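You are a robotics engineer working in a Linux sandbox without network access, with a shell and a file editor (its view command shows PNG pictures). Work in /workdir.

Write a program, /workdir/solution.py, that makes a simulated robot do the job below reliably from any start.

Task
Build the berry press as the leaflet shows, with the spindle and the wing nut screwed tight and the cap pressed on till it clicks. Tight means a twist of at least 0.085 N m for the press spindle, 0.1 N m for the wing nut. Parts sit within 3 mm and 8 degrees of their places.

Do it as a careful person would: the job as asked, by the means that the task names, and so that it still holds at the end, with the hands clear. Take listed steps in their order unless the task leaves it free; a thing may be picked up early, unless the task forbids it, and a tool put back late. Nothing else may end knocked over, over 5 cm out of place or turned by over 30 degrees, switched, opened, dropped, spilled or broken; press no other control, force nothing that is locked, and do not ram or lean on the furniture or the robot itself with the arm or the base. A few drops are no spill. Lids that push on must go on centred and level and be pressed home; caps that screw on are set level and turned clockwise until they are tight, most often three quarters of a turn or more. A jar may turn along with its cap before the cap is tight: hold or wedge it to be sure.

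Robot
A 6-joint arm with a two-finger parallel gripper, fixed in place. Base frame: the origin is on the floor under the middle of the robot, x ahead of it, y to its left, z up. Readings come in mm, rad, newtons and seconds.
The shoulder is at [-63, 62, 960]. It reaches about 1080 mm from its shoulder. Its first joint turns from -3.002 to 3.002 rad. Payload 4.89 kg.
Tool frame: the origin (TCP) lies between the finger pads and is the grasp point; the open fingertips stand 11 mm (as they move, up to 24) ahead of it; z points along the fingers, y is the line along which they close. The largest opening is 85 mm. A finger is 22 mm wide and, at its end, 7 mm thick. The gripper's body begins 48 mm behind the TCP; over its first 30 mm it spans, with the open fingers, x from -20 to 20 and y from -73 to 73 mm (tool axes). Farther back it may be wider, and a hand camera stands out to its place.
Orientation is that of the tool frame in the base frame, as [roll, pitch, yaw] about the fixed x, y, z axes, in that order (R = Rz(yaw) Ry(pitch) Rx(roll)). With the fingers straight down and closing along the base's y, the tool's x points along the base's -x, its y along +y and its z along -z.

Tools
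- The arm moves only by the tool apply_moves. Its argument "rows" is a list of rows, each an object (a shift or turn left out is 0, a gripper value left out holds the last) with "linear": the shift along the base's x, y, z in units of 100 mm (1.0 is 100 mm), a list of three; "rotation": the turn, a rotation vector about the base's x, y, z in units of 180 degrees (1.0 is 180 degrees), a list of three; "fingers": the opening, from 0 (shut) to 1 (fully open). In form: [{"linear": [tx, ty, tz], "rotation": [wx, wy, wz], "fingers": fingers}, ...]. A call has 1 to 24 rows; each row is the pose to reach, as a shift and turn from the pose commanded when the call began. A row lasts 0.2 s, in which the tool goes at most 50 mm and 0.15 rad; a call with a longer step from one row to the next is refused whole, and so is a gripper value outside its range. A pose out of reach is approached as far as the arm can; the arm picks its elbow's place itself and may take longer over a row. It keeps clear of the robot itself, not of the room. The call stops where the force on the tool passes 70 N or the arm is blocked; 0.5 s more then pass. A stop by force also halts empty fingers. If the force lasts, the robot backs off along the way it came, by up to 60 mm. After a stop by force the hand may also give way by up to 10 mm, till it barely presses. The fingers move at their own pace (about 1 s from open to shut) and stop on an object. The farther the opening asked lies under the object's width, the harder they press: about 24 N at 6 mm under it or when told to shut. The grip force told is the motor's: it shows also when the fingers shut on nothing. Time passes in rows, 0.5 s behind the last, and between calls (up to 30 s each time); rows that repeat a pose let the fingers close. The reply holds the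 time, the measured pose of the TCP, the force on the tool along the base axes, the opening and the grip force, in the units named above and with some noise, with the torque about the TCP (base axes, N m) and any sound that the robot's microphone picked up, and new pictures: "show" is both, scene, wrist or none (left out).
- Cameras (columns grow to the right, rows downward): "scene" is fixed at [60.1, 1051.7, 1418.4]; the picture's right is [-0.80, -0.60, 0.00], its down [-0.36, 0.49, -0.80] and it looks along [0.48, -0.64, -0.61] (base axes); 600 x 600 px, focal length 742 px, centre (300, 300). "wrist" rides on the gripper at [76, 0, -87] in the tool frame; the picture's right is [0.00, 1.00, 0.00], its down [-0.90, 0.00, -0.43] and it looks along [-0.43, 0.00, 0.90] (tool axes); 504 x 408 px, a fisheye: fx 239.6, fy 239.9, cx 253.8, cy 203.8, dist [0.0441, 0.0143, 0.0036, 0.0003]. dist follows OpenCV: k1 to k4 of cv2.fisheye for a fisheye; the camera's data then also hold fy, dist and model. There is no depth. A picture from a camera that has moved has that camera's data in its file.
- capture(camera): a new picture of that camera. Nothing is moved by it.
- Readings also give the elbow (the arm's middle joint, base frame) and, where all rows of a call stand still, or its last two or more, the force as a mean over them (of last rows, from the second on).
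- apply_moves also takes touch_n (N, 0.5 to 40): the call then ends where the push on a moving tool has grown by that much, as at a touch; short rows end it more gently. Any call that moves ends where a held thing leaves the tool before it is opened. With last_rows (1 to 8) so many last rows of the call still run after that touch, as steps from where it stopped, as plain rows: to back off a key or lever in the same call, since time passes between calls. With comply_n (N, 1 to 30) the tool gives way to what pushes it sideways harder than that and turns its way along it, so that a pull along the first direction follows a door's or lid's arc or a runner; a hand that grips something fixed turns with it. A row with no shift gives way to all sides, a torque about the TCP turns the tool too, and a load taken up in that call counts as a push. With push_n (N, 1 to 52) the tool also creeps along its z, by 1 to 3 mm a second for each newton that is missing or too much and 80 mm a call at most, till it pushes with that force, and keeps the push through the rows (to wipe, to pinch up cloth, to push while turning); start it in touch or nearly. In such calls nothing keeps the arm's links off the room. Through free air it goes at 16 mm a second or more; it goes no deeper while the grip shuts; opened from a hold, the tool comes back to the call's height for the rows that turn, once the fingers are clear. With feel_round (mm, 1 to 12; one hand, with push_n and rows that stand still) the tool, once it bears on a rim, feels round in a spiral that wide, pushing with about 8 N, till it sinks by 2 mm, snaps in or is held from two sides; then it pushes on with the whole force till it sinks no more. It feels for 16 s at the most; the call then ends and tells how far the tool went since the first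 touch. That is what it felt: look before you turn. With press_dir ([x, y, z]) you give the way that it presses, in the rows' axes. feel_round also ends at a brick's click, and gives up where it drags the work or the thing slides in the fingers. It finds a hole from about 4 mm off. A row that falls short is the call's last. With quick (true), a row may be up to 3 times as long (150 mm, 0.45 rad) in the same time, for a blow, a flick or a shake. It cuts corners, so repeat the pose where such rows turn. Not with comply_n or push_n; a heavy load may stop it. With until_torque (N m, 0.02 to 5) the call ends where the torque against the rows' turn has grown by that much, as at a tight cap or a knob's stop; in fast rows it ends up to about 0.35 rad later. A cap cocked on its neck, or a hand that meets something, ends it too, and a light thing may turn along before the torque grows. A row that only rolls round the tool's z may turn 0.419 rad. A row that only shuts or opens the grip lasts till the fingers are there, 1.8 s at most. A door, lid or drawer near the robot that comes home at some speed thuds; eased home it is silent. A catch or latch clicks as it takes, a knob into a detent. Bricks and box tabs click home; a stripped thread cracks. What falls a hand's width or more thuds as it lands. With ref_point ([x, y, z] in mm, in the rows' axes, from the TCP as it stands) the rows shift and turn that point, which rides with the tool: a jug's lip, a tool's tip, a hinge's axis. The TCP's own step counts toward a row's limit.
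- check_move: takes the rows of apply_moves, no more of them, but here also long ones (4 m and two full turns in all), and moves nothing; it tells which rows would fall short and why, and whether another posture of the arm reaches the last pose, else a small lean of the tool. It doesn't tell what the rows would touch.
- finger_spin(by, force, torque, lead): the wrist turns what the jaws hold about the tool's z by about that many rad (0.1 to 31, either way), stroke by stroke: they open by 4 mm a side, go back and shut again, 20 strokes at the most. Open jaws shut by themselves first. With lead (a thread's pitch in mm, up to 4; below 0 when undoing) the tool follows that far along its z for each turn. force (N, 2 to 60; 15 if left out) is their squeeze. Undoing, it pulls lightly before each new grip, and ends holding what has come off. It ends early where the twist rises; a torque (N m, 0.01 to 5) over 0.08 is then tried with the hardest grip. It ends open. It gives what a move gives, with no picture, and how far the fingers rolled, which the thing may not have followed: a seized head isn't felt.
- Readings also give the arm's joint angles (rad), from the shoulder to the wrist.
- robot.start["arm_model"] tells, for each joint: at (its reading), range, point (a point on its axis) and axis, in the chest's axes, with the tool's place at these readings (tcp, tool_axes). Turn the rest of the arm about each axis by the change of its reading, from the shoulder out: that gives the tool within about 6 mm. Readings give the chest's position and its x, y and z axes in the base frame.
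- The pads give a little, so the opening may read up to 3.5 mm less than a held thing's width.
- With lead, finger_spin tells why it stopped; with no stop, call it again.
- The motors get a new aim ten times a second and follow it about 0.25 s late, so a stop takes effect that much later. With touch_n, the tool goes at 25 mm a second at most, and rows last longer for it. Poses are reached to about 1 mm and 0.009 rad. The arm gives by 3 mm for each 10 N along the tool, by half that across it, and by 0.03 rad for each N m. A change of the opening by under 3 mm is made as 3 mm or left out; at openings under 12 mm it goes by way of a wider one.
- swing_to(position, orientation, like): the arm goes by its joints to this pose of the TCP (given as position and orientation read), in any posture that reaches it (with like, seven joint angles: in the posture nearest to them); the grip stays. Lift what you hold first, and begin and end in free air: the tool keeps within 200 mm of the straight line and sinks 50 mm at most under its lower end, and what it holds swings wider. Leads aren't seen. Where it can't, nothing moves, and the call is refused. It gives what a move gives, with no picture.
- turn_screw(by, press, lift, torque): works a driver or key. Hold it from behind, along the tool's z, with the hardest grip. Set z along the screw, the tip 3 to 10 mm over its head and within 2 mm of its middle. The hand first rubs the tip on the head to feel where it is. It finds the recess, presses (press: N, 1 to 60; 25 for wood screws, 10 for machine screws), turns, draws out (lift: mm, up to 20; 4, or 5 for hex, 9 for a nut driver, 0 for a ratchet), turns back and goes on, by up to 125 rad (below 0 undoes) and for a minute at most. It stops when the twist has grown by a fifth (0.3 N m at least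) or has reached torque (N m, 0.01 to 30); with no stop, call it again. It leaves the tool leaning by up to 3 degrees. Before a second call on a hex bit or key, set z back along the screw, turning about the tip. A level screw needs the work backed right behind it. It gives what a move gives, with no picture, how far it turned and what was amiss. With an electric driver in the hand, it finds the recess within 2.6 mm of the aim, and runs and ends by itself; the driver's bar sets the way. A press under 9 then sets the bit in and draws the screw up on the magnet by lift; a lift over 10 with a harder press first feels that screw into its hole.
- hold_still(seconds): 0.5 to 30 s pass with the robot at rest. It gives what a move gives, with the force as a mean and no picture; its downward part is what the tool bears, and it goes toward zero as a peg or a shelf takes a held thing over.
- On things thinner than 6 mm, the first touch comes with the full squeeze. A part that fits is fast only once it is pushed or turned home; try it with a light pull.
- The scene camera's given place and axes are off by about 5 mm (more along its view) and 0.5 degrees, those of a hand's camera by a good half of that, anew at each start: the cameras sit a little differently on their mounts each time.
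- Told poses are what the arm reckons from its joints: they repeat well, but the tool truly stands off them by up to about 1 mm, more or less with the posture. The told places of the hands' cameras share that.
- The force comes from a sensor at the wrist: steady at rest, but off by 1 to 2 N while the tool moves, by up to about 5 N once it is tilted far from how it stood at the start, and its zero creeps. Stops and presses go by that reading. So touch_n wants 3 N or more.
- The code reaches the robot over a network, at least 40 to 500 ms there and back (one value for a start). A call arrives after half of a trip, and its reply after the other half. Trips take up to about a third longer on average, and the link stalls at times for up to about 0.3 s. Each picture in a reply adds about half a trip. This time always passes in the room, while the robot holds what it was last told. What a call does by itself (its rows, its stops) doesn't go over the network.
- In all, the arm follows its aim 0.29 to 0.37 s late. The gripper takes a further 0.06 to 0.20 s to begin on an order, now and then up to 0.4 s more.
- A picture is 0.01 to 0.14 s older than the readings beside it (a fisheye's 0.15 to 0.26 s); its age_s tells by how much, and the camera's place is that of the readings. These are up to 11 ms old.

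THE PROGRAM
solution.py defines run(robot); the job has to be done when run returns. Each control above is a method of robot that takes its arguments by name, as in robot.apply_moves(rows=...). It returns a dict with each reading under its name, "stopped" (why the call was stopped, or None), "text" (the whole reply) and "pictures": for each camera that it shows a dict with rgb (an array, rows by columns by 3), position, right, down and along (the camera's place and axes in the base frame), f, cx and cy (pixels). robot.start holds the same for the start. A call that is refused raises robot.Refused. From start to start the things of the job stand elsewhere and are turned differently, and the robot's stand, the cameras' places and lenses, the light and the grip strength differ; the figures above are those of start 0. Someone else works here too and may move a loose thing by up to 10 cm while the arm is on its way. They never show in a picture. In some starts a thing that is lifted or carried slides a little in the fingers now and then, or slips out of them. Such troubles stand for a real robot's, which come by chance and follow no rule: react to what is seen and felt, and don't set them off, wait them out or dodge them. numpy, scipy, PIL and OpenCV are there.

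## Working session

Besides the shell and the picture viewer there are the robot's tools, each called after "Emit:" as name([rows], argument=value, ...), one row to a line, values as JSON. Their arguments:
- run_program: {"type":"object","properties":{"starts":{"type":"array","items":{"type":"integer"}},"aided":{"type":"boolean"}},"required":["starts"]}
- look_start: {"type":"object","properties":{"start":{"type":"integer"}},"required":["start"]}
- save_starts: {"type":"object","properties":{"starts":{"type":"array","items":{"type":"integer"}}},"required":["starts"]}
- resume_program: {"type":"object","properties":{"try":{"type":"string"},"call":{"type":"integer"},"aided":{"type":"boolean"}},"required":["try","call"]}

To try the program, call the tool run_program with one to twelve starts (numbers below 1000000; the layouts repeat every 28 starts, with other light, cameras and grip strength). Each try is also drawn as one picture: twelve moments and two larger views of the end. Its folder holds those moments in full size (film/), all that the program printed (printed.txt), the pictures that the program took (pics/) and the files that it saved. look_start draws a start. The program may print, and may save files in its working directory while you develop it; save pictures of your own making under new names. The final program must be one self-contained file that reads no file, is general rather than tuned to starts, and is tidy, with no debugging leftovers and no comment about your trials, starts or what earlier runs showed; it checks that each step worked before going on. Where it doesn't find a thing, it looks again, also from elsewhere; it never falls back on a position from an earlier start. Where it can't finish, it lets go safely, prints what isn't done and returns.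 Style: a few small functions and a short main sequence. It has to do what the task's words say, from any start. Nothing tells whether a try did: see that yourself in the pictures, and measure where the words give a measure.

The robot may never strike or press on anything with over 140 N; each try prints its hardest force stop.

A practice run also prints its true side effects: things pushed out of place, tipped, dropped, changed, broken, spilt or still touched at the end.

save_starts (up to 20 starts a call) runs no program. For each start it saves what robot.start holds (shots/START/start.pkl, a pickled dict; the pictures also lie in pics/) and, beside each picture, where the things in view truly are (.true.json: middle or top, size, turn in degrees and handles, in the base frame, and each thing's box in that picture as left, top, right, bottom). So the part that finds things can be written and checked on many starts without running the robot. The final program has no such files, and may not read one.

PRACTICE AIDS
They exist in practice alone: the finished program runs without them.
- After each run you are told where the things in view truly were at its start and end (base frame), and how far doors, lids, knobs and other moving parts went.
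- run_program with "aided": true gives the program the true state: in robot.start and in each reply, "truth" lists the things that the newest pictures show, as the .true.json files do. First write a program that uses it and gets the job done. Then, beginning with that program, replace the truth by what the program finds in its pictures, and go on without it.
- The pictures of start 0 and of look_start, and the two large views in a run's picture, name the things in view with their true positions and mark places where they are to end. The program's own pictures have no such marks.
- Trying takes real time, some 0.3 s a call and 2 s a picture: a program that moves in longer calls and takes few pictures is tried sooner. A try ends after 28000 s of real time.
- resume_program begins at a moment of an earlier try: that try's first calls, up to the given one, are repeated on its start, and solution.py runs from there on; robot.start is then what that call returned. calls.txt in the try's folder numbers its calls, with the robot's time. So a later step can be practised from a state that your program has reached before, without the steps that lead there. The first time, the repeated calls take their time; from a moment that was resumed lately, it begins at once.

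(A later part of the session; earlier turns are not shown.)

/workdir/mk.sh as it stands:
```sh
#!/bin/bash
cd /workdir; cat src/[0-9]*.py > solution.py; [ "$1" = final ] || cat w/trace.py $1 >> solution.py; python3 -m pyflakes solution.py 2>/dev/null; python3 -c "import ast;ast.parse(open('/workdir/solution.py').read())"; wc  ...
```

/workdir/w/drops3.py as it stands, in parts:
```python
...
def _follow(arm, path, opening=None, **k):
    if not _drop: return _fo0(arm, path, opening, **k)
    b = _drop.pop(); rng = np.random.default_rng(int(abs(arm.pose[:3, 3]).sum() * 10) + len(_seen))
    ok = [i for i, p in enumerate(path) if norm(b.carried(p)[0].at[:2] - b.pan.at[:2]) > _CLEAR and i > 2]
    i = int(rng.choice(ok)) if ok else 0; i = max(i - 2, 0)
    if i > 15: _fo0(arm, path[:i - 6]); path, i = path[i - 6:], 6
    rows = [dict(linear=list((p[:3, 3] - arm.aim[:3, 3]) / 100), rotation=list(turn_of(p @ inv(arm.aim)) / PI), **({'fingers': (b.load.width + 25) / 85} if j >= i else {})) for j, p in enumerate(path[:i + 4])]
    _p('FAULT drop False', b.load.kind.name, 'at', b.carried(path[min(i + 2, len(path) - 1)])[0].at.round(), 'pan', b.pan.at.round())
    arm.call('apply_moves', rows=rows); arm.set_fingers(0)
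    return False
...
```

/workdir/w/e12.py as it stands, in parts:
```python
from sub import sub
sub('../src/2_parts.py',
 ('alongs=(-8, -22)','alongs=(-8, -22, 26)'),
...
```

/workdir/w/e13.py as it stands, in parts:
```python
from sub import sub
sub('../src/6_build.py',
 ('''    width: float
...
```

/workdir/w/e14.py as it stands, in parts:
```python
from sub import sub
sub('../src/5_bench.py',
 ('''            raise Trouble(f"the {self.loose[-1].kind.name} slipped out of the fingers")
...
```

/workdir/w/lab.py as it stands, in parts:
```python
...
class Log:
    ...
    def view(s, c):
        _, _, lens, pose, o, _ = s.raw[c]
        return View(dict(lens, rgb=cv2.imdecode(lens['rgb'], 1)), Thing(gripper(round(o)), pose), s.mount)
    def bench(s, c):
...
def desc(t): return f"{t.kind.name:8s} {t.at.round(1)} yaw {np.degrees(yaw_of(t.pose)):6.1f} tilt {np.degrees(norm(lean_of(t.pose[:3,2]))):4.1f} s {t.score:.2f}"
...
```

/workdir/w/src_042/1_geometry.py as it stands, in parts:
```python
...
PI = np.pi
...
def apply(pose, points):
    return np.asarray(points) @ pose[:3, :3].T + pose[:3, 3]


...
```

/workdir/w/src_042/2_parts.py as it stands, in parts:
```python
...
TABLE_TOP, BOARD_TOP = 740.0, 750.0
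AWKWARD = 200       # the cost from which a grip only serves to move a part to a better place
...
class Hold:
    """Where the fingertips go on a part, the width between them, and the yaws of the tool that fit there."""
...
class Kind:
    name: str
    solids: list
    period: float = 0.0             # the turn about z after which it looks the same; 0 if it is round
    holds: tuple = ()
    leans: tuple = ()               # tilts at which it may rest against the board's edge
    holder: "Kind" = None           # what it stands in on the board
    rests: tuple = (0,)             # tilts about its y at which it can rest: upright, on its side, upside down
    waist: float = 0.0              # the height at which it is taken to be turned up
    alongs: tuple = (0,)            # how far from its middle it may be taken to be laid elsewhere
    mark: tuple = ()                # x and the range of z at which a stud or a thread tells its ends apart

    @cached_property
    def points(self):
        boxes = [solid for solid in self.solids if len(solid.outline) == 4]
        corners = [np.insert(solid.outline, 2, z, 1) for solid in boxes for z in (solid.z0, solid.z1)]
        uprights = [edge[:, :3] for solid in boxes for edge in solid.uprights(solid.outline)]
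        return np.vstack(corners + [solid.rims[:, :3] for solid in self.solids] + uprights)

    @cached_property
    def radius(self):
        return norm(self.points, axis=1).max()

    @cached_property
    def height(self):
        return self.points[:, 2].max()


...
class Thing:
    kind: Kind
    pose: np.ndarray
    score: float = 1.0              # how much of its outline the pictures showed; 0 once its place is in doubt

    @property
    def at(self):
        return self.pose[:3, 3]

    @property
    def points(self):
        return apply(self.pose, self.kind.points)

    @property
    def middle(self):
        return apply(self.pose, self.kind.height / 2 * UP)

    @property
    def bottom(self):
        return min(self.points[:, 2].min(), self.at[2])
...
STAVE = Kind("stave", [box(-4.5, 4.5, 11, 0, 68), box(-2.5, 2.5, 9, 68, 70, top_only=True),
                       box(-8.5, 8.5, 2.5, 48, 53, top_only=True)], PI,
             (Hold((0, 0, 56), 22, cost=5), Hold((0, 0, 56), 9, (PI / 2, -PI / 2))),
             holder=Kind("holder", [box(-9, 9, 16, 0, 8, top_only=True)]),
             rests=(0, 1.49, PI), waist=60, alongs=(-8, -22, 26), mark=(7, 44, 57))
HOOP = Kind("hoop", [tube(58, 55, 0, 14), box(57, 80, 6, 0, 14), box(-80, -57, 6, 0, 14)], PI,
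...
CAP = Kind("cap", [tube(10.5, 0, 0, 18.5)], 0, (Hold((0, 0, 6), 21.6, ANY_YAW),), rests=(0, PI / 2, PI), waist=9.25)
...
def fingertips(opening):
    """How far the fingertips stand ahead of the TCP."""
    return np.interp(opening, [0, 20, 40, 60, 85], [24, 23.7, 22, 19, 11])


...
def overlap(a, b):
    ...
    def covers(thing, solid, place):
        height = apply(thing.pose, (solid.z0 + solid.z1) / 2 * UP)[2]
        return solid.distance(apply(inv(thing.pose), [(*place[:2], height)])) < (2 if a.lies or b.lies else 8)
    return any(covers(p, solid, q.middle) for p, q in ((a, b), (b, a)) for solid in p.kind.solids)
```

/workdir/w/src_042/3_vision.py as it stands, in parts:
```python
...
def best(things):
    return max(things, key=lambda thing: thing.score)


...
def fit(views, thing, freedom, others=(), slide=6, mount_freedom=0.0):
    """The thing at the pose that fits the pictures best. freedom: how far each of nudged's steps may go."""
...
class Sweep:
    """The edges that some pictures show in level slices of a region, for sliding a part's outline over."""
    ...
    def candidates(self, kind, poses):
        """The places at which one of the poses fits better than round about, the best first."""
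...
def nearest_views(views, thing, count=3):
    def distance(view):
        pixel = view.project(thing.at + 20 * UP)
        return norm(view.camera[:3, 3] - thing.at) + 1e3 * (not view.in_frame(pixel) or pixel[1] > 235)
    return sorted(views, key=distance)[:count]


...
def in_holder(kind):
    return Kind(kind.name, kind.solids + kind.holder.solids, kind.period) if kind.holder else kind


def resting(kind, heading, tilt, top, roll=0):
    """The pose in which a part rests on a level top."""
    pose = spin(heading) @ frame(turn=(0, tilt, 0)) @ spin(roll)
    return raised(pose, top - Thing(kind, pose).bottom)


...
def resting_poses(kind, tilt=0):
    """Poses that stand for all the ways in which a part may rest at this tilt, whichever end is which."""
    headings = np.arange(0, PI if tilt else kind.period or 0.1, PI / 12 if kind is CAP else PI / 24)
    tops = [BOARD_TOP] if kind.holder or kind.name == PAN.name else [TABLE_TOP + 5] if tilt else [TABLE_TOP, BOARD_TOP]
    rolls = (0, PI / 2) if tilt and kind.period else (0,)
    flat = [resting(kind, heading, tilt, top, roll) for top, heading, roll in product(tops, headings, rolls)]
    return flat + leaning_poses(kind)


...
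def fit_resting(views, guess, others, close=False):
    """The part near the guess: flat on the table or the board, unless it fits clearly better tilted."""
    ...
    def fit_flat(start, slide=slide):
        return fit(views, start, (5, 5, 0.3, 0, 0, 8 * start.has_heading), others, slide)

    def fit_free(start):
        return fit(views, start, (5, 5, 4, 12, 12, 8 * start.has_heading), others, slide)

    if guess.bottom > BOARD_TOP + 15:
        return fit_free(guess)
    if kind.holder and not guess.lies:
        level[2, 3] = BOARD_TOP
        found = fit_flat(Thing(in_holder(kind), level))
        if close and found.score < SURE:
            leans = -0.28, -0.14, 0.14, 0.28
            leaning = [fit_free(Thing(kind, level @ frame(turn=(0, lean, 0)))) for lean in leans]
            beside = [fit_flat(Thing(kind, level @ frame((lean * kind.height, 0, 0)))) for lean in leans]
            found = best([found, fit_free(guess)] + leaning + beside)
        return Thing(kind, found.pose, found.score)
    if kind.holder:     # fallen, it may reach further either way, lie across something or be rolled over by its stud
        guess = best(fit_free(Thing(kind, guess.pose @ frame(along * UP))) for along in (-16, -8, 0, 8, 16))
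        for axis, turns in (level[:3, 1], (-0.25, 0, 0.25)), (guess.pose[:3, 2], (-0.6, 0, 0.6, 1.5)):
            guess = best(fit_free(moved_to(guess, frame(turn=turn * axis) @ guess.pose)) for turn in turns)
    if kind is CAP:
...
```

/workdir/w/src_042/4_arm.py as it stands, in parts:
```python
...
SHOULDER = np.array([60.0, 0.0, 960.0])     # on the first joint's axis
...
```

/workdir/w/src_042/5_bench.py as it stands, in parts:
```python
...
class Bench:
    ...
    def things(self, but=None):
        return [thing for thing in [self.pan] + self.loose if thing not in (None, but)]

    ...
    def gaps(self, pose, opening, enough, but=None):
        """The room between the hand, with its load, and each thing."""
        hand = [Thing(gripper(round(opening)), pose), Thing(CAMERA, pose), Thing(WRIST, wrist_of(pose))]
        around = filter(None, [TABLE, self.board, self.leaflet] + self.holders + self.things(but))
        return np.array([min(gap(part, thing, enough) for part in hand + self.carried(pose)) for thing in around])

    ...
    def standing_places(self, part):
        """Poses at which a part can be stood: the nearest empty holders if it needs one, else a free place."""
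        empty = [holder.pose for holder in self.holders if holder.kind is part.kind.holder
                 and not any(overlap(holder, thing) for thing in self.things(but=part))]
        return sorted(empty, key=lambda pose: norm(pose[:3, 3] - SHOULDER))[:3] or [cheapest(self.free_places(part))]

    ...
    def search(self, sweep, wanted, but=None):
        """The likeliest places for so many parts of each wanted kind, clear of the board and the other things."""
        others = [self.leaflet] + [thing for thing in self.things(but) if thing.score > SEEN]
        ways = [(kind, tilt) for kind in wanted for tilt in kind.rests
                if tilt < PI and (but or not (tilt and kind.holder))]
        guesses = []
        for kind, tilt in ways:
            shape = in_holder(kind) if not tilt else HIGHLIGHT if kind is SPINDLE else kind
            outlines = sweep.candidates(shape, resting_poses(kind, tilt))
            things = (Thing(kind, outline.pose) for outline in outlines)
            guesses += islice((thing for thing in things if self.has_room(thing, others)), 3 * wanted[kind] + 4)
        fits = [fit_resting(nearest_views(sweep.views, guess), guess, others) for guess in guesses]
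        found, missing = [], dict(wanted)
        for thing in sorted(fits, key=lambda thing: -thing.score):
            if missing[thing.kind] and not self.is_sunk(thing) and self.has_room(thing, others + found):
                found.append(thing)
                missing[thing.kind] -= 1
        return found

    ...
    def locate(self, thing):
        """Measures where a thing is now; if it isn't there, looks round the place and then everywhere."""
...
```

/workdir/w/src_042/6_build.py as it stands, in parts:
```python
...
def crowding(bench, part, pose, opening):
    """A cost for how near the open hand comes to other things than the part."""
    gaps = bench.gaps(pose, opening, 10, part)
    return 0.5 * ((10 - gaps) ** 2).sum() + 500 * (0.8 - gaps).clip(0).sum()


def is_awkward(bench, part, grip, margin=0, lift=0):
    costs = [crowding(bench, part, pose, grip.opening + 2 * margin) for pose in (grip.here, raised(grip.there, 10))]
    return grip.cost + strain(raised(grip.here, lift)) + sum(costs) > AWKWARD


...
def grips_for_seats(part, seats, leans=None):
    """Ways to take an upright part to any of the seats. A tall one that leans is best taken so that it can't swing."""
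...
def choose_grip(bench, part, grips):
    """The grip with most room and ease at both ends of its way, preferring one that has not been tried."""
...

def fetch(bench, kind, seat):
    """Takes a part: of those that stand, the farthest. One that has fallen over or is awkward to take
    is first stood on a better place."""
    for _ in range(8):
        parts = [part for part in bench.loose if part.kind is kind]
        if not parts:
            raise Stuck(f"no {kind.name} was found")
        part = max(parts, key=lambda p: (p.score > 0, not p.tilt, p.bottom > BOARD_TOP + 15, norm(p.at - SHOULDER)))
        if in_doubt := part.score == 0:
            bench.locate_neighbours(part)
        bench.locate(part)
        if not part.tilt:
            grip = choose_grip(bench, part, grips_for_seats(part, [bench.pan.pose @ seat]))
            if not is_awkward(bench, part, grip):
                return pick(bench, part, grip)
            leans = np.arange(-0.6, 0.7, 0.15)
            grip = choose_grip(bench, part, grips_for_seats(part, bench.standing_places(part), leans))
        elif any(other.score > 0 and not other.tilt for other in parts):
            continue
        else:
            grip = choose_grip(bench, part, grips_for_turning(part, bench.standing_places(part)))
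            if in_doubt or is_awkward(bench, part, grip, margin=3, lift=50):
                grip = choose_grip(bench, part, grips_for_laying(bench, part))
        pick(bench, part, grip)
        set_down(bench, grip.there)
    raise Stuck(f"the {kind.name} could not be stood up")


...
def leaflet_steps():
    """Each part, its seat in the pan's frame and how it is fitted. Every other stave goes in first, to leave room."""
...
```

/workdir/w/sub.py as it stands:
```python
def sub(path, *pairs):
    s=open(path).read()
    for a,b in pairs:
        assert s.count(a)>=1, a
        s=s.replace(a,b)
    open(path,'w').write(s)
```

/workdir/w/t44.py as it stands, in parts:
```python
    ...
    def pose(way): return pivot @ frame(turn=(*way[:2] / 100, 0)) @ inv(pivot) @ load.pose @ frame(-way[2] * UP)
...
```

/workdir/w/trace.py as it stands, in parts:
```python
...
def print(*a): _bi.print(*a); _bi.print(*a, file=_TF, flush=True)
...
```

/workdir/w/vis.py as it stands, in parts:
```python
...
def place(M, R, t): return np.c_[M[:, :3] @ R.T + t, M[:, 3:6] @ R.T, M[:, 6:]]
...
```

View /workdir/w/a.png

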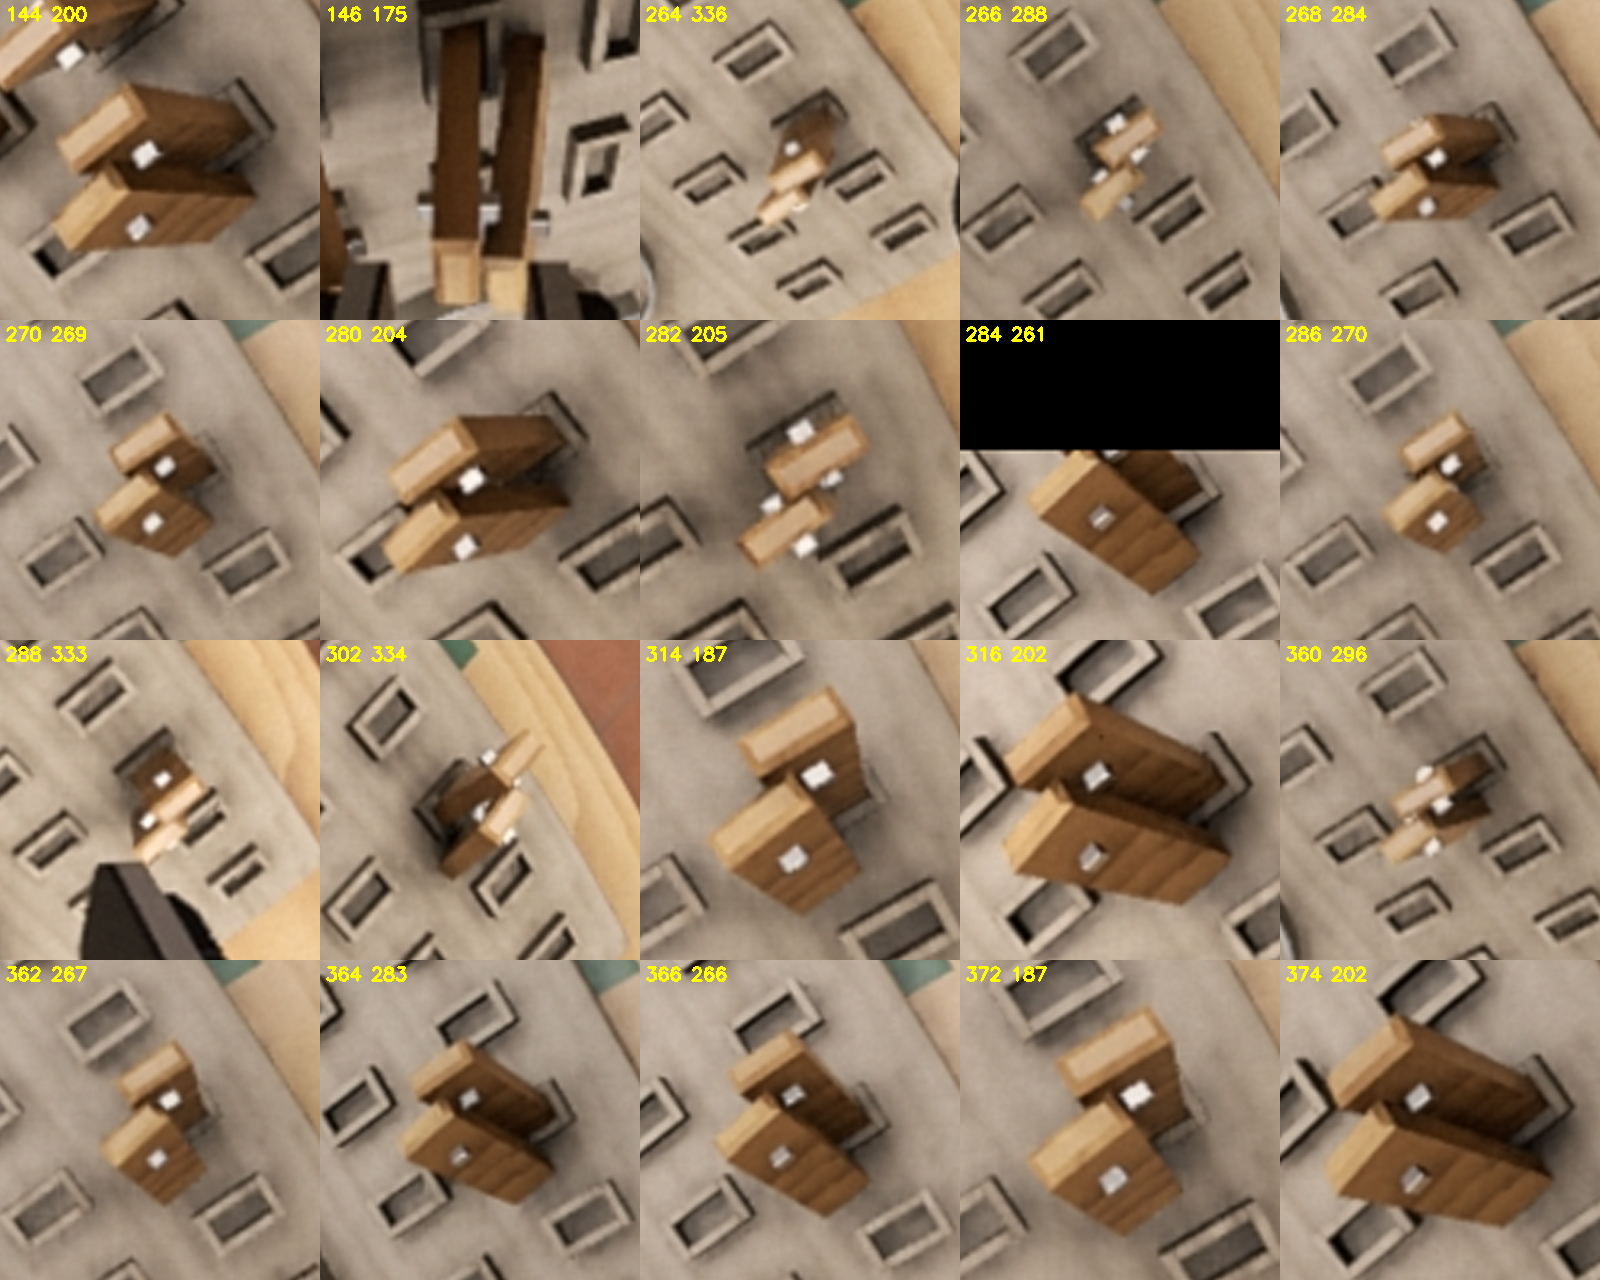

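```bash
cd /workdir/w && cat > t112.py <<'E'
from lab import *
L=Log('042_start203')
for ids in ((264,266,268,270),(360,362,364,366),[c for c in L.ids if 284<=c<=304]):
    b=L.bench(ids[-1]); views=[L.view(i) for i in ids]
    sw=Sweep(views,np.array([230,520.]),np.array([530,860.]))
    for tilt in (0.3,0.6):
        t0=time.time()
        poses=[resting(STAVE,h,tilt,BOARD_TOP) for h in np.arange(0,2*PI,PI/12)]
        cs=list(islice(sw.candidates(STAVE,poses),7))
        print(ids,tilt,round(time.time()-t0,1))
        for g in cs:
            f=fit(nearest_views(views,g),g,(5,5,4,12,12,8),[],3); f2=fit(nearest_views(views,g),f,(5,5,4,12,12,8),[],3)
            print('  ',desc(g),'->',desc(f),'%.2f'%f2.score,f2.middle.round())
E
python3 t112.py
```

```text
(264, 266, 268, 270) 0.3 0.1
   stave    [374.  666.  751.3] yaw   90.0 tilt 17.2 s 0.37 -> stave    [373.2 663.7 747.8] yaw   90.1 tilt 22.6 s 0.09 0.08 [374. 677. 780.]
   stave    [374.  708.  751.3] yaw  -90.0 tilt 17.2 s 0.36 -> stave    [374.  712.6 750.2] yaw  -90.8 tilt 20.3 s 0.35 0.34 [374. 701. 783.]
   stave    [390.  720.  751.3] yaw  -90.0 tilt 17.2 s 0.33 -> stave    [388.9 727.6 750.2] yaw  -84.5 tilt 23.1 s 0.34 0.35 [389. 714. 782.]
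   stave    [388.  680.  751.3] yaw   90.0 tilt 17.2 s 0.30 -> stave    [386.4 679.1 750.5] yaw   91.8 tilt 18.7 s 0.03 0.02 [387. 690. 783.]
   stave    [458.  756.  751.3] yaw  -45.0 tilt 17.2 s 0.29 -> stave    [457.1 756.7 751.3] yaw  -45.2 tilt 19.9 s -0.05 -0.06 [467. 750. 782.]
   stave    [412.  752.  751.3] yaw   75.0 tilt 17.2 s 0.28 -> stave    [408.6 754.7 744.9] yaw   73.7 tilt 15.8 s -0.03 -0.00 [405. 762. 779.]
   stave    [418.  796.  751.3] yaw  -90.0 tilt 17.2 s 0.28 -> stave    [417.1 793.7 751.9] yaw  -83.9 tilt 16.6 s 0.00 0.05 [416. 782. 788.]
(264, 266, 268, 270) 0.6 0.1
   stave    [380.  740.  752.5] yaw  -75.0 tilt 34.4 s 0.35 -> stave    [379.6 739.1 755.1] yaw  -82.6 tilt 35.1 s 0.17 0.17 [384. 720. 785.]
   stave    [388.  664.  752.5] yaw   90.0 tilt 34.4 s 0.33 -> stave    [390.2 663.5 757.1] yaw   91.7 tilt 34.0 s -0.00 -0.00 [391. 683. 787.]
   stave    [430.  818.  752.5] yaw -105.0 tilt 34.4 s 0.31 -> stave    [433.1 814.2 752.7] yaw -103.7 tilt 33.7 s 0.04 0.02 [426. 796. 780.]
   stave    [420.  818.  752.5] yaw  -90.0 tilt 34.4 s 0.30 -> stave    [417.7 820.  743.3] yaw  -87.8 tilt 35.8 s 0.02 0.04 [420. 802. 767.]
   stave    [282.  530.  752.5] yaw    0.0 tilt 34.4 s 0.29 -> stave    [284.2 529.7 742.5] yaw   -0.4 tilt 32.0 s -0.15 -0.19 [303. 525. 770.]
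   stave    [410.  738.  752.5] yaw   75.0 tilt 34.4 s 0.29 -> stave    [404.2 736.9 748.2] yaw   72.2 tilt 39.0 s -0.04 -0.01 [406. 760. 775.]
   stave    [402.  666.  752.5] yaw  105.0 tilt 34.4 s 0.29 -> stave    [404.4 667.5 751.5] yaw   99.8 tilt 32.8 s 0.03 0.04 [399. 686. 776.]
(360, 362, 364, 366) 0.3 0.1
   stave    [390.  722.  751.3] yaw  -90.0 tilt 17.2 s 0.37 -> stave    [389.6 724.2 750.5] yaw  -82.4 tilt 19.7 s 0.31 0.31 [389. 713. 782.]
   stave    [388.  680.  751.3] yaw   90.0 tilt 17.2 s 0.36 -> stave    [391.7 682.5 749. ] yaw   92.1 tilt 16.4 s 0.14 0.15 [391. 692. 782.]
   stave    [374.  668.  751.3] yaw   90.0 tilt 17.2 s 0.36 -> stave    [375.4 666.3 747.7] yaw   88.9 tilt 19.3 s 0.10 0.09 [375. 677. 781.]
   stave    [374.  710.  751.3] yaw  -90.0 tilt 17.2 s 0.36 -> stave    [374.  711.5 751.2] yaw  -90.0 tilt 19.2 s 0.33 0.33 [374. 700. 784.]
   stave    [376.  762.  751.3] yaw  -90.0 tilt 17.2 s 0.29 -> stave    [371.5 760.7 746.8] yaw  -90.2 tilt 16.9 s 0.12 0.13 [373. 751. 780.]
   stave    [288.  562.  751.3] yaw    0.0 tilt 17.2 s 0.28 -> stave    [291.3 561.6 751.5] yaw   -0.2 tilt 15.6 s -0.03 -0.03 [301. 561. 785.]
   stave    [376.  800.  751.3] yaw   90.0 tilt 17.2 s 0.27 -> stave    [373.8 799.5 754.9] yaw   90.0 tilt 17.3 s 0.00 0.01 [374. 810. 789.]
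(360, 362, 364, 366) 0.6 0.1
   stave    [382.  740.  752.5] yaw  -75.0 tilt 34.4 s 0.33 -> stave    [385.2 732.8 751.9] yaw  -81.4 tilt 28.0 s 0.38 0.42 [388. 716. 783.]
   stave    [424.  706.  752.5] yaw    0.0 tilt 34.4 s 0.32 -> stave    [423.5 708.5 750. ] yaw   -1.8 tilt 36.9 s 0.01 0.03 [445. 709. 771.]
   stave    [402.  664.  752.5] yaw  105.0 tilt 34.4 s 0.31 -> stave    [398.4 664.9 755.8] yaw   97.3 tilt 34.0 s 0.06 0.06 [393. 684. 785.]
   stave    [390.  664.  752.5] yaw   90.0 tilt 34.4 s 0.31 -> stave    [396.5 665.1 755.1] yaw   95.7 tilt 33.4 s 0.04 0.07 [393. 685. 784.]
   stave    [368.  726.  752.5] yaw  -75.0 tilt 34.4 s 0.31 -> stave    [364.2 724.2 756.8] yaw  -74.7 tilt 33.5 s 0.08 0.13 [368. 706. 791.]
   stave    [376.  650.  752.5] yaw   90.0 tilt 34.4 s 0.29 -> stave    [375.9 656.9 756.6] yaw   90.1 tilt 29.1 s 0.03 0.03 [375. 674. 787.]
   stave    [392.  740.  752.5] yaw  -90.0 tilt 34.4 s 0.28 -> stave    [382.6 742.  757.1] yaw  -83.1 tilt 37.3 s 0.21 0.19 [386. 721. 786.]
[284, 286, 288, 290, 292, 294, 296, 298, 300, 302, 304] 0.3 0.2
   stave    [372.  668.  751.3] yaw   90.0 tilt 17.2 s 0.36 -> stave    [375.6 664.3 749.3] yaw   92.0 tilt 22.2 s 0.09 0.05 [374. 677. 780.]
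   stave    [374.  708.  751.3] yaw  -90.0 tilt 17.2 s 0.34 -> stave    [373.3 710.8 749.5] yaw  -89.6 tilt 18.5 s 0.22 0.21 [374. 700. 783.]
   stave    [390.  722.  751.3] yaw  -90.0 tilt 17.2 s 0.28 -> stave    [388.5 722.1 748.9] yaw  -82.0 tilt 17.6 s 0.25 0.25 [389. 711. 781.]
   stave    [314.  528.  751.3] yaw    0.0 tilt 17.2 s 0.26 -> stave    [316.  532.4 751.9] yaw    0.8 tilt 16.3 s 0.01 0.01 [326. 532. 786.]
   stave    [426.  614.  751.3] yaw  105.0 tilt 17.2 s 0.26 -> stave    [428.4 616.2 748.9] yaw  101.7 tilt 16.9 s 0.05 0.06 [424. 626. 783.]
   stave    [328.  664.  751.3] yaw  180.0 tilt 17.2 s 0.25 -> stave    [326.3 663.7 748.8] yaw -179.7 tilt 17.5 s -0.17 -0.17 [315. 663. 781.]
   stave    [374.  696.  751.3] yaw  -90.0 tilt 17.2 s 0.25 -> stave    [375.8 697.3 755.8] yaw  -87.3 tilt 18.9 s 0.05 0.03 [375. 687. 791.]
[284, 286, 288, 290, 292, 294, 296, 298, 300, 302, 304] 0.6 0.2
   stave    [376.  668.  752.5] yaw  -90.0 tilt 34.4 s 0.35 -> stave    [373.3 668.7 750.4] yaw  -90.5 tilt 33.7 s 0.03 0.09 [374. 649. 786.]
   stave    [374.  620.  752.5] yaw   90.0 tilt 34.4 s 0.32 -> stave    [374.8 618.5 755.3] yaw   89.7 tilt 33.9 s 0.01 0.01 [374. 638. 784.]
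   stave    [374.  804.  752.5] yaw  -90.0 tilt 34.4 s 0.30 -> stave    [372.9 802.8 752.8] yaw  -89.9 tilt 33.4 s 0.03 0.06 [374. 786. 780.]
   stave    [288.  530.  752.5] yaw    0.0 tilt 34.4 s 0.30 -> stave    [288.7 533.8 754.2] yaw    0.5 tilt 34.0 s -0.03 -0.03 [307. 530. 782.]
   stave    [380.  740.  752.5] yaw  -75.0 tilt 34.4 s 0.29 -> stave    [383.  741.1 755. ] yaw  -78.8 tilt 36.4 s 0.26 0.27 [386. 721. 783.]
   stave    [390.  740.  752.5] yaw  -90.0 tilt 34.4 s 0.29 -> stave    [385.8 731.7 750.9] yaw  -83.5 tilt 26.8 s 0.41 0.42 [388. 716. 782.]
   stave    [382.  652.  752.5] yaw  105.0 tilt 34.4 s 0.29 -> stave    [379.6 657.3 752. ] yaw   98.3 tilt 28.7 s 0.04 0.02 [375. 675. 779.]
```

```bash
cd /workdir/w && python3 - <<'E'
from sub import sub
sub('../src/2_parts.py',
("""    waist: float = 0.0 ""","""    props: tuple = ()               # tilts about its y at which it may be left leaning after a knock
    waist: float = 0.0 """),
("""             (Hold((0, 0, 56), 22, cost=5), Hold((0, 0, 56), 9, (PI / 2, -PI / 2))),
""","""             (Hold((0, 0, 56), 22, cost=5), Hold((0, 0, 56), 9, (PI / 2, -PI / 2)),
              Hold((6, 0, 56), 22, cost=AWKWARD), Hold((-6, 0, 56), 22, cost=AWKWARD)),     # beside another one
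"""),
("""             rests=(0, 1.49, PI), waist=60,""","""             rests=(0, 1.49, PI), props=(0.3, 0.6), waist=60,"""))
sub('../src/3_vision.py',
("""    headings = np.arange(0, PI if tilt else kind.period or 0.1, PI / 12 if kind is CAP else PI / 24)
""","""    period = 2 * PI if tilt in kind.props else PI if tilt else kind.period or 0.1
    headings = np.arange(0, period, PI / 12 if kind is CAP else PI / 24)
"""),
("""        found = fit_flat(Thing(in_holder(kind), level))
""","""        found = fit_flat(Thing(in_holder(kind), level))
        if guess.slant > 0.1:
            found = best([found, fit_free(fit_free(guess))])
"""))
sub('../src/5_bench.py',
("""for tilt in kind.rests
""","""for tilt in kind.rests + kind.props
"""))
sub('../src/6_build.py',
("""def fetch(bench, kind, seat):
    \"\"\"Takes a part: of those that stand, the farthest. One that has fallen over or is awkward to take
    is first stood on a better place.\"\"\"
    for _ in range(8):
""","""def readiness(part):
    \"\"\"Parts whose place is sure come first, and of those the ones that stand: in the pan, straight, or leaning.\"\"\"
    return part.score > 0, not part.tilt, part.bottom > BOARD_TOP + 15, part.slant < 0.1


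def fetch(bench, kind, seat):
    \"\"\"Takes a part: of the readiest, the farthest. One that has fallen over or is awkward to take
    is first stood on a better place.\"\"\"
    for _ in range(12):
"""),
("""key=lambda p: (p.score > 0, not p.tilt, p.bottom > BOARD_TOP + 15, norm(p.at - SHOULDER)))
""","""key=lambda part: (readiness(part), norm(part.at - SHOULDER)))
"""),
("""        bench.locate(part)
        if not part.tilt:
""","""        bench.locate(part)
        if readiness(part) < max(map(readiness, parts)):
            continue
        if not part.tilt:
"""),
("""        elif any(other.score > 0 and not other.tilt for other in parts):
            continue
""",""))
E
cat > t113.py <<'E'
from lab import *
L=Log('042_start203')
for ids in ((264,266,268,270),(360,362,364,366)):
    b=L.bench(ids[-1]); views=[L.view(i) for i in ids]
    b.holders=[Thing(STAVE.holder,p) for n,p in L.raw[38][5]['loose'] if n=='stave']
    st=[t for t in b.loose if t.kind is STAVE]; print([desc(t) for t in st])
    for t in st: t.score=0
    t0=time.time()
    for t,close in zip(st,((280,282),(280,282))):
        found=b.search(Sweep(views,np.array([230,520.]),np.array([530,860.])),{STAVE:3},t)
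        print(round(time.time()-t0,1),[desc(f) for f in found])
        f=fit_resting([L.view(i) for i in close],found[0],b.things(but=t),close=True); print('  close',desc(f),f.middle)
        t.pose,t.score=f.pose,f.score
    for t in st:
        for seats,leans in (([b.pan.pose@leaflet_steps()[8][1]],None),(b.standing_places(t),np.arange(-0.6,0.7,0.15))):
            t0=time.time(); g=choose_grip(b,t,grips_for_seats(t,seats,leans))
            print(desc(t),g.width,round(g.cost),apply(inv(t.pose)@g.here,[0,0,fingertips(g.width)]),b.gaps(g.here,g.opening,10,t).min().round(1),round(crowding(b,t,g.here,g.opening)),is_awkward(b,t,g),round(time.time()-t0,1))
E
python3 t113.py
```

```text
['stave    [374.2 620.5 749.8] yaw   90.2 tilt  0.0 s 1.00', 'stave    [374.5 711.6 750.9] yaw   89.5 tilt 18.8 s 1.00']
15.3 ['stave    [388.8 728.5 750. ] yaw  -83.5 tilt 23.9 s 0.35', 'stave    [478.6 557.4 765.7] yaw  114.0 tilt 61.1 s 0.16', 'stave    [329.4 665.8 779.3] yaw  179.2 tilt 89.2 s 0.12']
  close stave    [386.  731.4 750.8] yaw  -82.8 tilt 26.6 s 0.44 [387.73 715.79 782.13]
32.7 ['stave    [478.6 557.4 765.7] yaw  114.0 tilt 61.1 s 0.16', 'stave    [373.7 689.1 750. ] yaw   85.2 tilt  0.0 s 0.13', 'stave    [329.4 665.8 779.3] yaw  179.2 tilt 89.2 s 0.12']
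  close stave    [456.5 550.4 769.4] yaw  110.9 tilt 71.6 s 0.16 [482.53 571.03 780.38]
stave    [386.  731.4 750.8] yaw  -82.8 tilt 26.6 s 0.44 9 2 [ 0.  0. 56.] 10 0 False 0.1
stave    [386.  731.4 750.8] yaw  -82.8 tilt 26.6 s 0.44 9 2 [ 0.  0. 56.] 10 0 False 0.1
stave    [456.5 550.4 769.4] yaw  110.9 tilt 71.6 s 0.16 9 386 [-0.    0.   60.28] -36.1 19575 True 0.4
stave    [456.5 550.4 769.4] yaw  110.9 tilt 71.6 s 0.16 9 398 [ 0.   -0.   62.21] -2.0 1491 True 0.2
['stave    [374.2 620.5 749.8] yaw   90.2 tilt  0.0 s 1.00', 'stave    [374.5 711.6 750.9] yaw   89.5 tilt 18.8 s 1.00']
15.4 ['stave    [385.7 731.2 751.6] yaw  -82.3 tilt 26.4 s 0.42', 'stave    [269.5 604.2 744.6] yaw  -89.7 tilt 85.4 s 0.32', 'stave    [374.7 755.2 750. ] yaw   90.4 tilt  0.0 s 0.17']
  close stave    [386.  731.3 750.9] yaw  -82.8 tilt 26.6 s 0.45 [387.75 715.76 782.17]
32.6 ['stave    [269.5 604.2 744.6] yaw  -89.7 tilt 85.4 s 0.32', 'stave    [374.7 755.2 750. ] yaw   90.4 tilt  0.0 s 0.17', 'stave    [324.6 781.2 754.9] yaw  173.3 tilt 83.0 s 0.15']
  close stave    [267.5 612.9 737.6] yaw -112.4 tilt 88.6 s 0.20 [267.85 577.87 738.52]
stave    [386.  731.3 750.9] yaw  -82.8 tilt 26.6 s 0.45 9 3 [ 0.  0. 56.] 10 0 False 0.1
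stave    [386.  731.3 750.9] yaw  -82.8 tilt 26.6 s 0.45 9 3 [ 0.  0. 56.] 10 0 False 0.1
stave    [267.5 612.9 737.6] yaw -112.4 tilt 88.6 s 0.20 22 592 [ 6.    0.   60.28] -20.0 10842 True 0.9
stave    [267.5 612.9 737.6] yaw -112.4 tilt 88.6 s 0.20 9 192 [-0.    0.   62.21] -20.0 10839 True 4.2
```

```bash
cd /workdir/w && python3 - <<'E'
from sub import sub
sub('../src/2_parts.py',
("""    @property
    def gleams(self):
""","""    @property
    def is_upset(self):
        return self.lies or bool(self.kind.props) and self.slant > 0.1

    @property
    def gleams(self):
"""),
("""        return solid.distance(apply(inv(thing.pose), [(*place[:2], height)])) < (2 if a.lies or b.lies else 8)
""","""        return solid.distance(apply(inv(thing.pose), [(*place[:2], height)])) < (2 if a.is_upset or b.is_upset else 8)
"""))
sub('../src/3_vision.py',("        if guess.slant > 0.1:\n","        if guess.is_upset:\n"))
sub('../src/6_build.py',("BOARD_TOP + 15, part.slant < 0.1\n","BOARD_TOP + 15, not part.is_upset\n"))
E
python3 t113.py; awk 'length>120' ../src/*.py
```

```text
['stave    [374.2 620.5 749.8] yaw   90.2 tilt  0.0 s 1.00', 'stave    [374.5 711.6 750.9] yaw   89.5 tilt 18.8 s 1.00']
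17.9 ['stave    [388.8 728.5 750. ] yaw  -83.5 tilt 23.9 s 0.35', 'stave    [374.1 712.9 750. ] yaw  -90.8 tilt 20.5 s 0.34', 'stave    [478.6 557.4 765.7] yaw  114.0 tilt 61.1 s 0.16']
  close stave    [386.  731.4 750.8] yaw  -82.8 tilt 26.6 s 0.44 [387.73 715.79 782.13]
40.1 ['stave    [374.1 712.7 750.3] yaw  -90.2 tilt 20.4 s 0.38', 'stave    [478.6 557.4 765.7] yaw  114.0 tilt 61.1 s 0.16', 'stave    [496.6 743.  754.3] yaw  159.8 tilt 12.0 s 0.16']
  close stave    [374.5 711.8 750.8] yaw  -90.3 tilt 19.5 s 0.46 [374.15 700.1  783.83]
stave    [386.  731.4 750.8] yaw  -82.8 tilt 26.6 s 0.44 9 26 [-0.    0.   60.28] -2.8 1889 True 1.4
stave    [386.  731.4 750.8] yaw  -82.8 tilt 26.6 s 0.44 22 415 [-6.    0.   62.21] 0.1 399 True 4.3
stave    [374.5 711.8 750.8] yaw  -90.3 tilt 19.5 s 0.46 9 27 [ 0.    0.   60.28] 0.1 411 True 0.9
stave    [374.5 711.8 750.8] yaw  -90.3 tilt 19.5 s 0.46 9 39 [ 0.    0.   62.21] 2.6 28 False 1.2
['stave    [374.2 620.5 749.8] yaw   90.2 tilt  0.0 s 1.00', 'stave    [374.5 711.6 750.9] yaw   89.5 tilt 18.8 s 1.00']
17.6 ['stave    [385.7 731.2 751.6] yaw  -82.3 tilt 26.4 s 0.42', 'stave    [373.9 711.6 751.2] yaw  -90.0 tilt 19.2 s 0.33', 'stave    [269.5 604.2 744.6] yaw  -89.7 tilt 85.4 s 0.32']
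  close stave    [386.  731.3 750.9] yaw  -82.8 tilt 26.6 s 0.45 [387.75 715.76 782.17]
35.2 ['stave    [374.1 711.5 751.2] yaw  -89.9 tilt 19.2 s 0.45', 'stave    [269.5 604.2 744.6] yaw  -89.7 tilt 85.4 s 0.32', 'stave    [374.7 755.2 750. ] yaw   90.4 tilt  0.0 s 0.17']
  close stave    [374.5 711.8 750.9] yaw  -90.4 tilt 19.5 s 0.46 [374.15 700.09 783.87]
stave    [386.  731.3 750.9] yaw  -82.8 tilt 26.6 s 0.45 9 27 [ 0.   -0.   60.28] -2.8 1892 True 0.9
stave    [386.  731.3 750.9] yaw  -82.8 tilt 26.6 s 0.45 22 415 [-6.    0.   62.21] 0.1 422 True 4.5
stave    [374.5 711.8 750.9] yaw  -90.4 tilt 19.5 s 0.46 9 27 [ 0.    0.   60.28] 0.1 414 True 0.9
stave    [374.5 711.8 750.9] yaw  -90.4 tilt 19.5 s 0.46 9 39 [ 0.    0.   62.21] 2.5 28 False 1.2
```

```bash
cd /workdir && sed -e 's/> _CLEAR and i > 2\]/> _CLEAR and i > 2 and norm(p[:2, 3] - b.load.taken_at[:2, 3]) < 120]/' w/drops3.py > w/drops4.py && echo "_DROPS, _CLEAR, _END = [('stave', n) for n in (1, 4)], 110, HOOP" > w/d_rack.py && ./mk.sh "w/d_rack.py w/drops4.py"
```

```text
1545 solution.py
```

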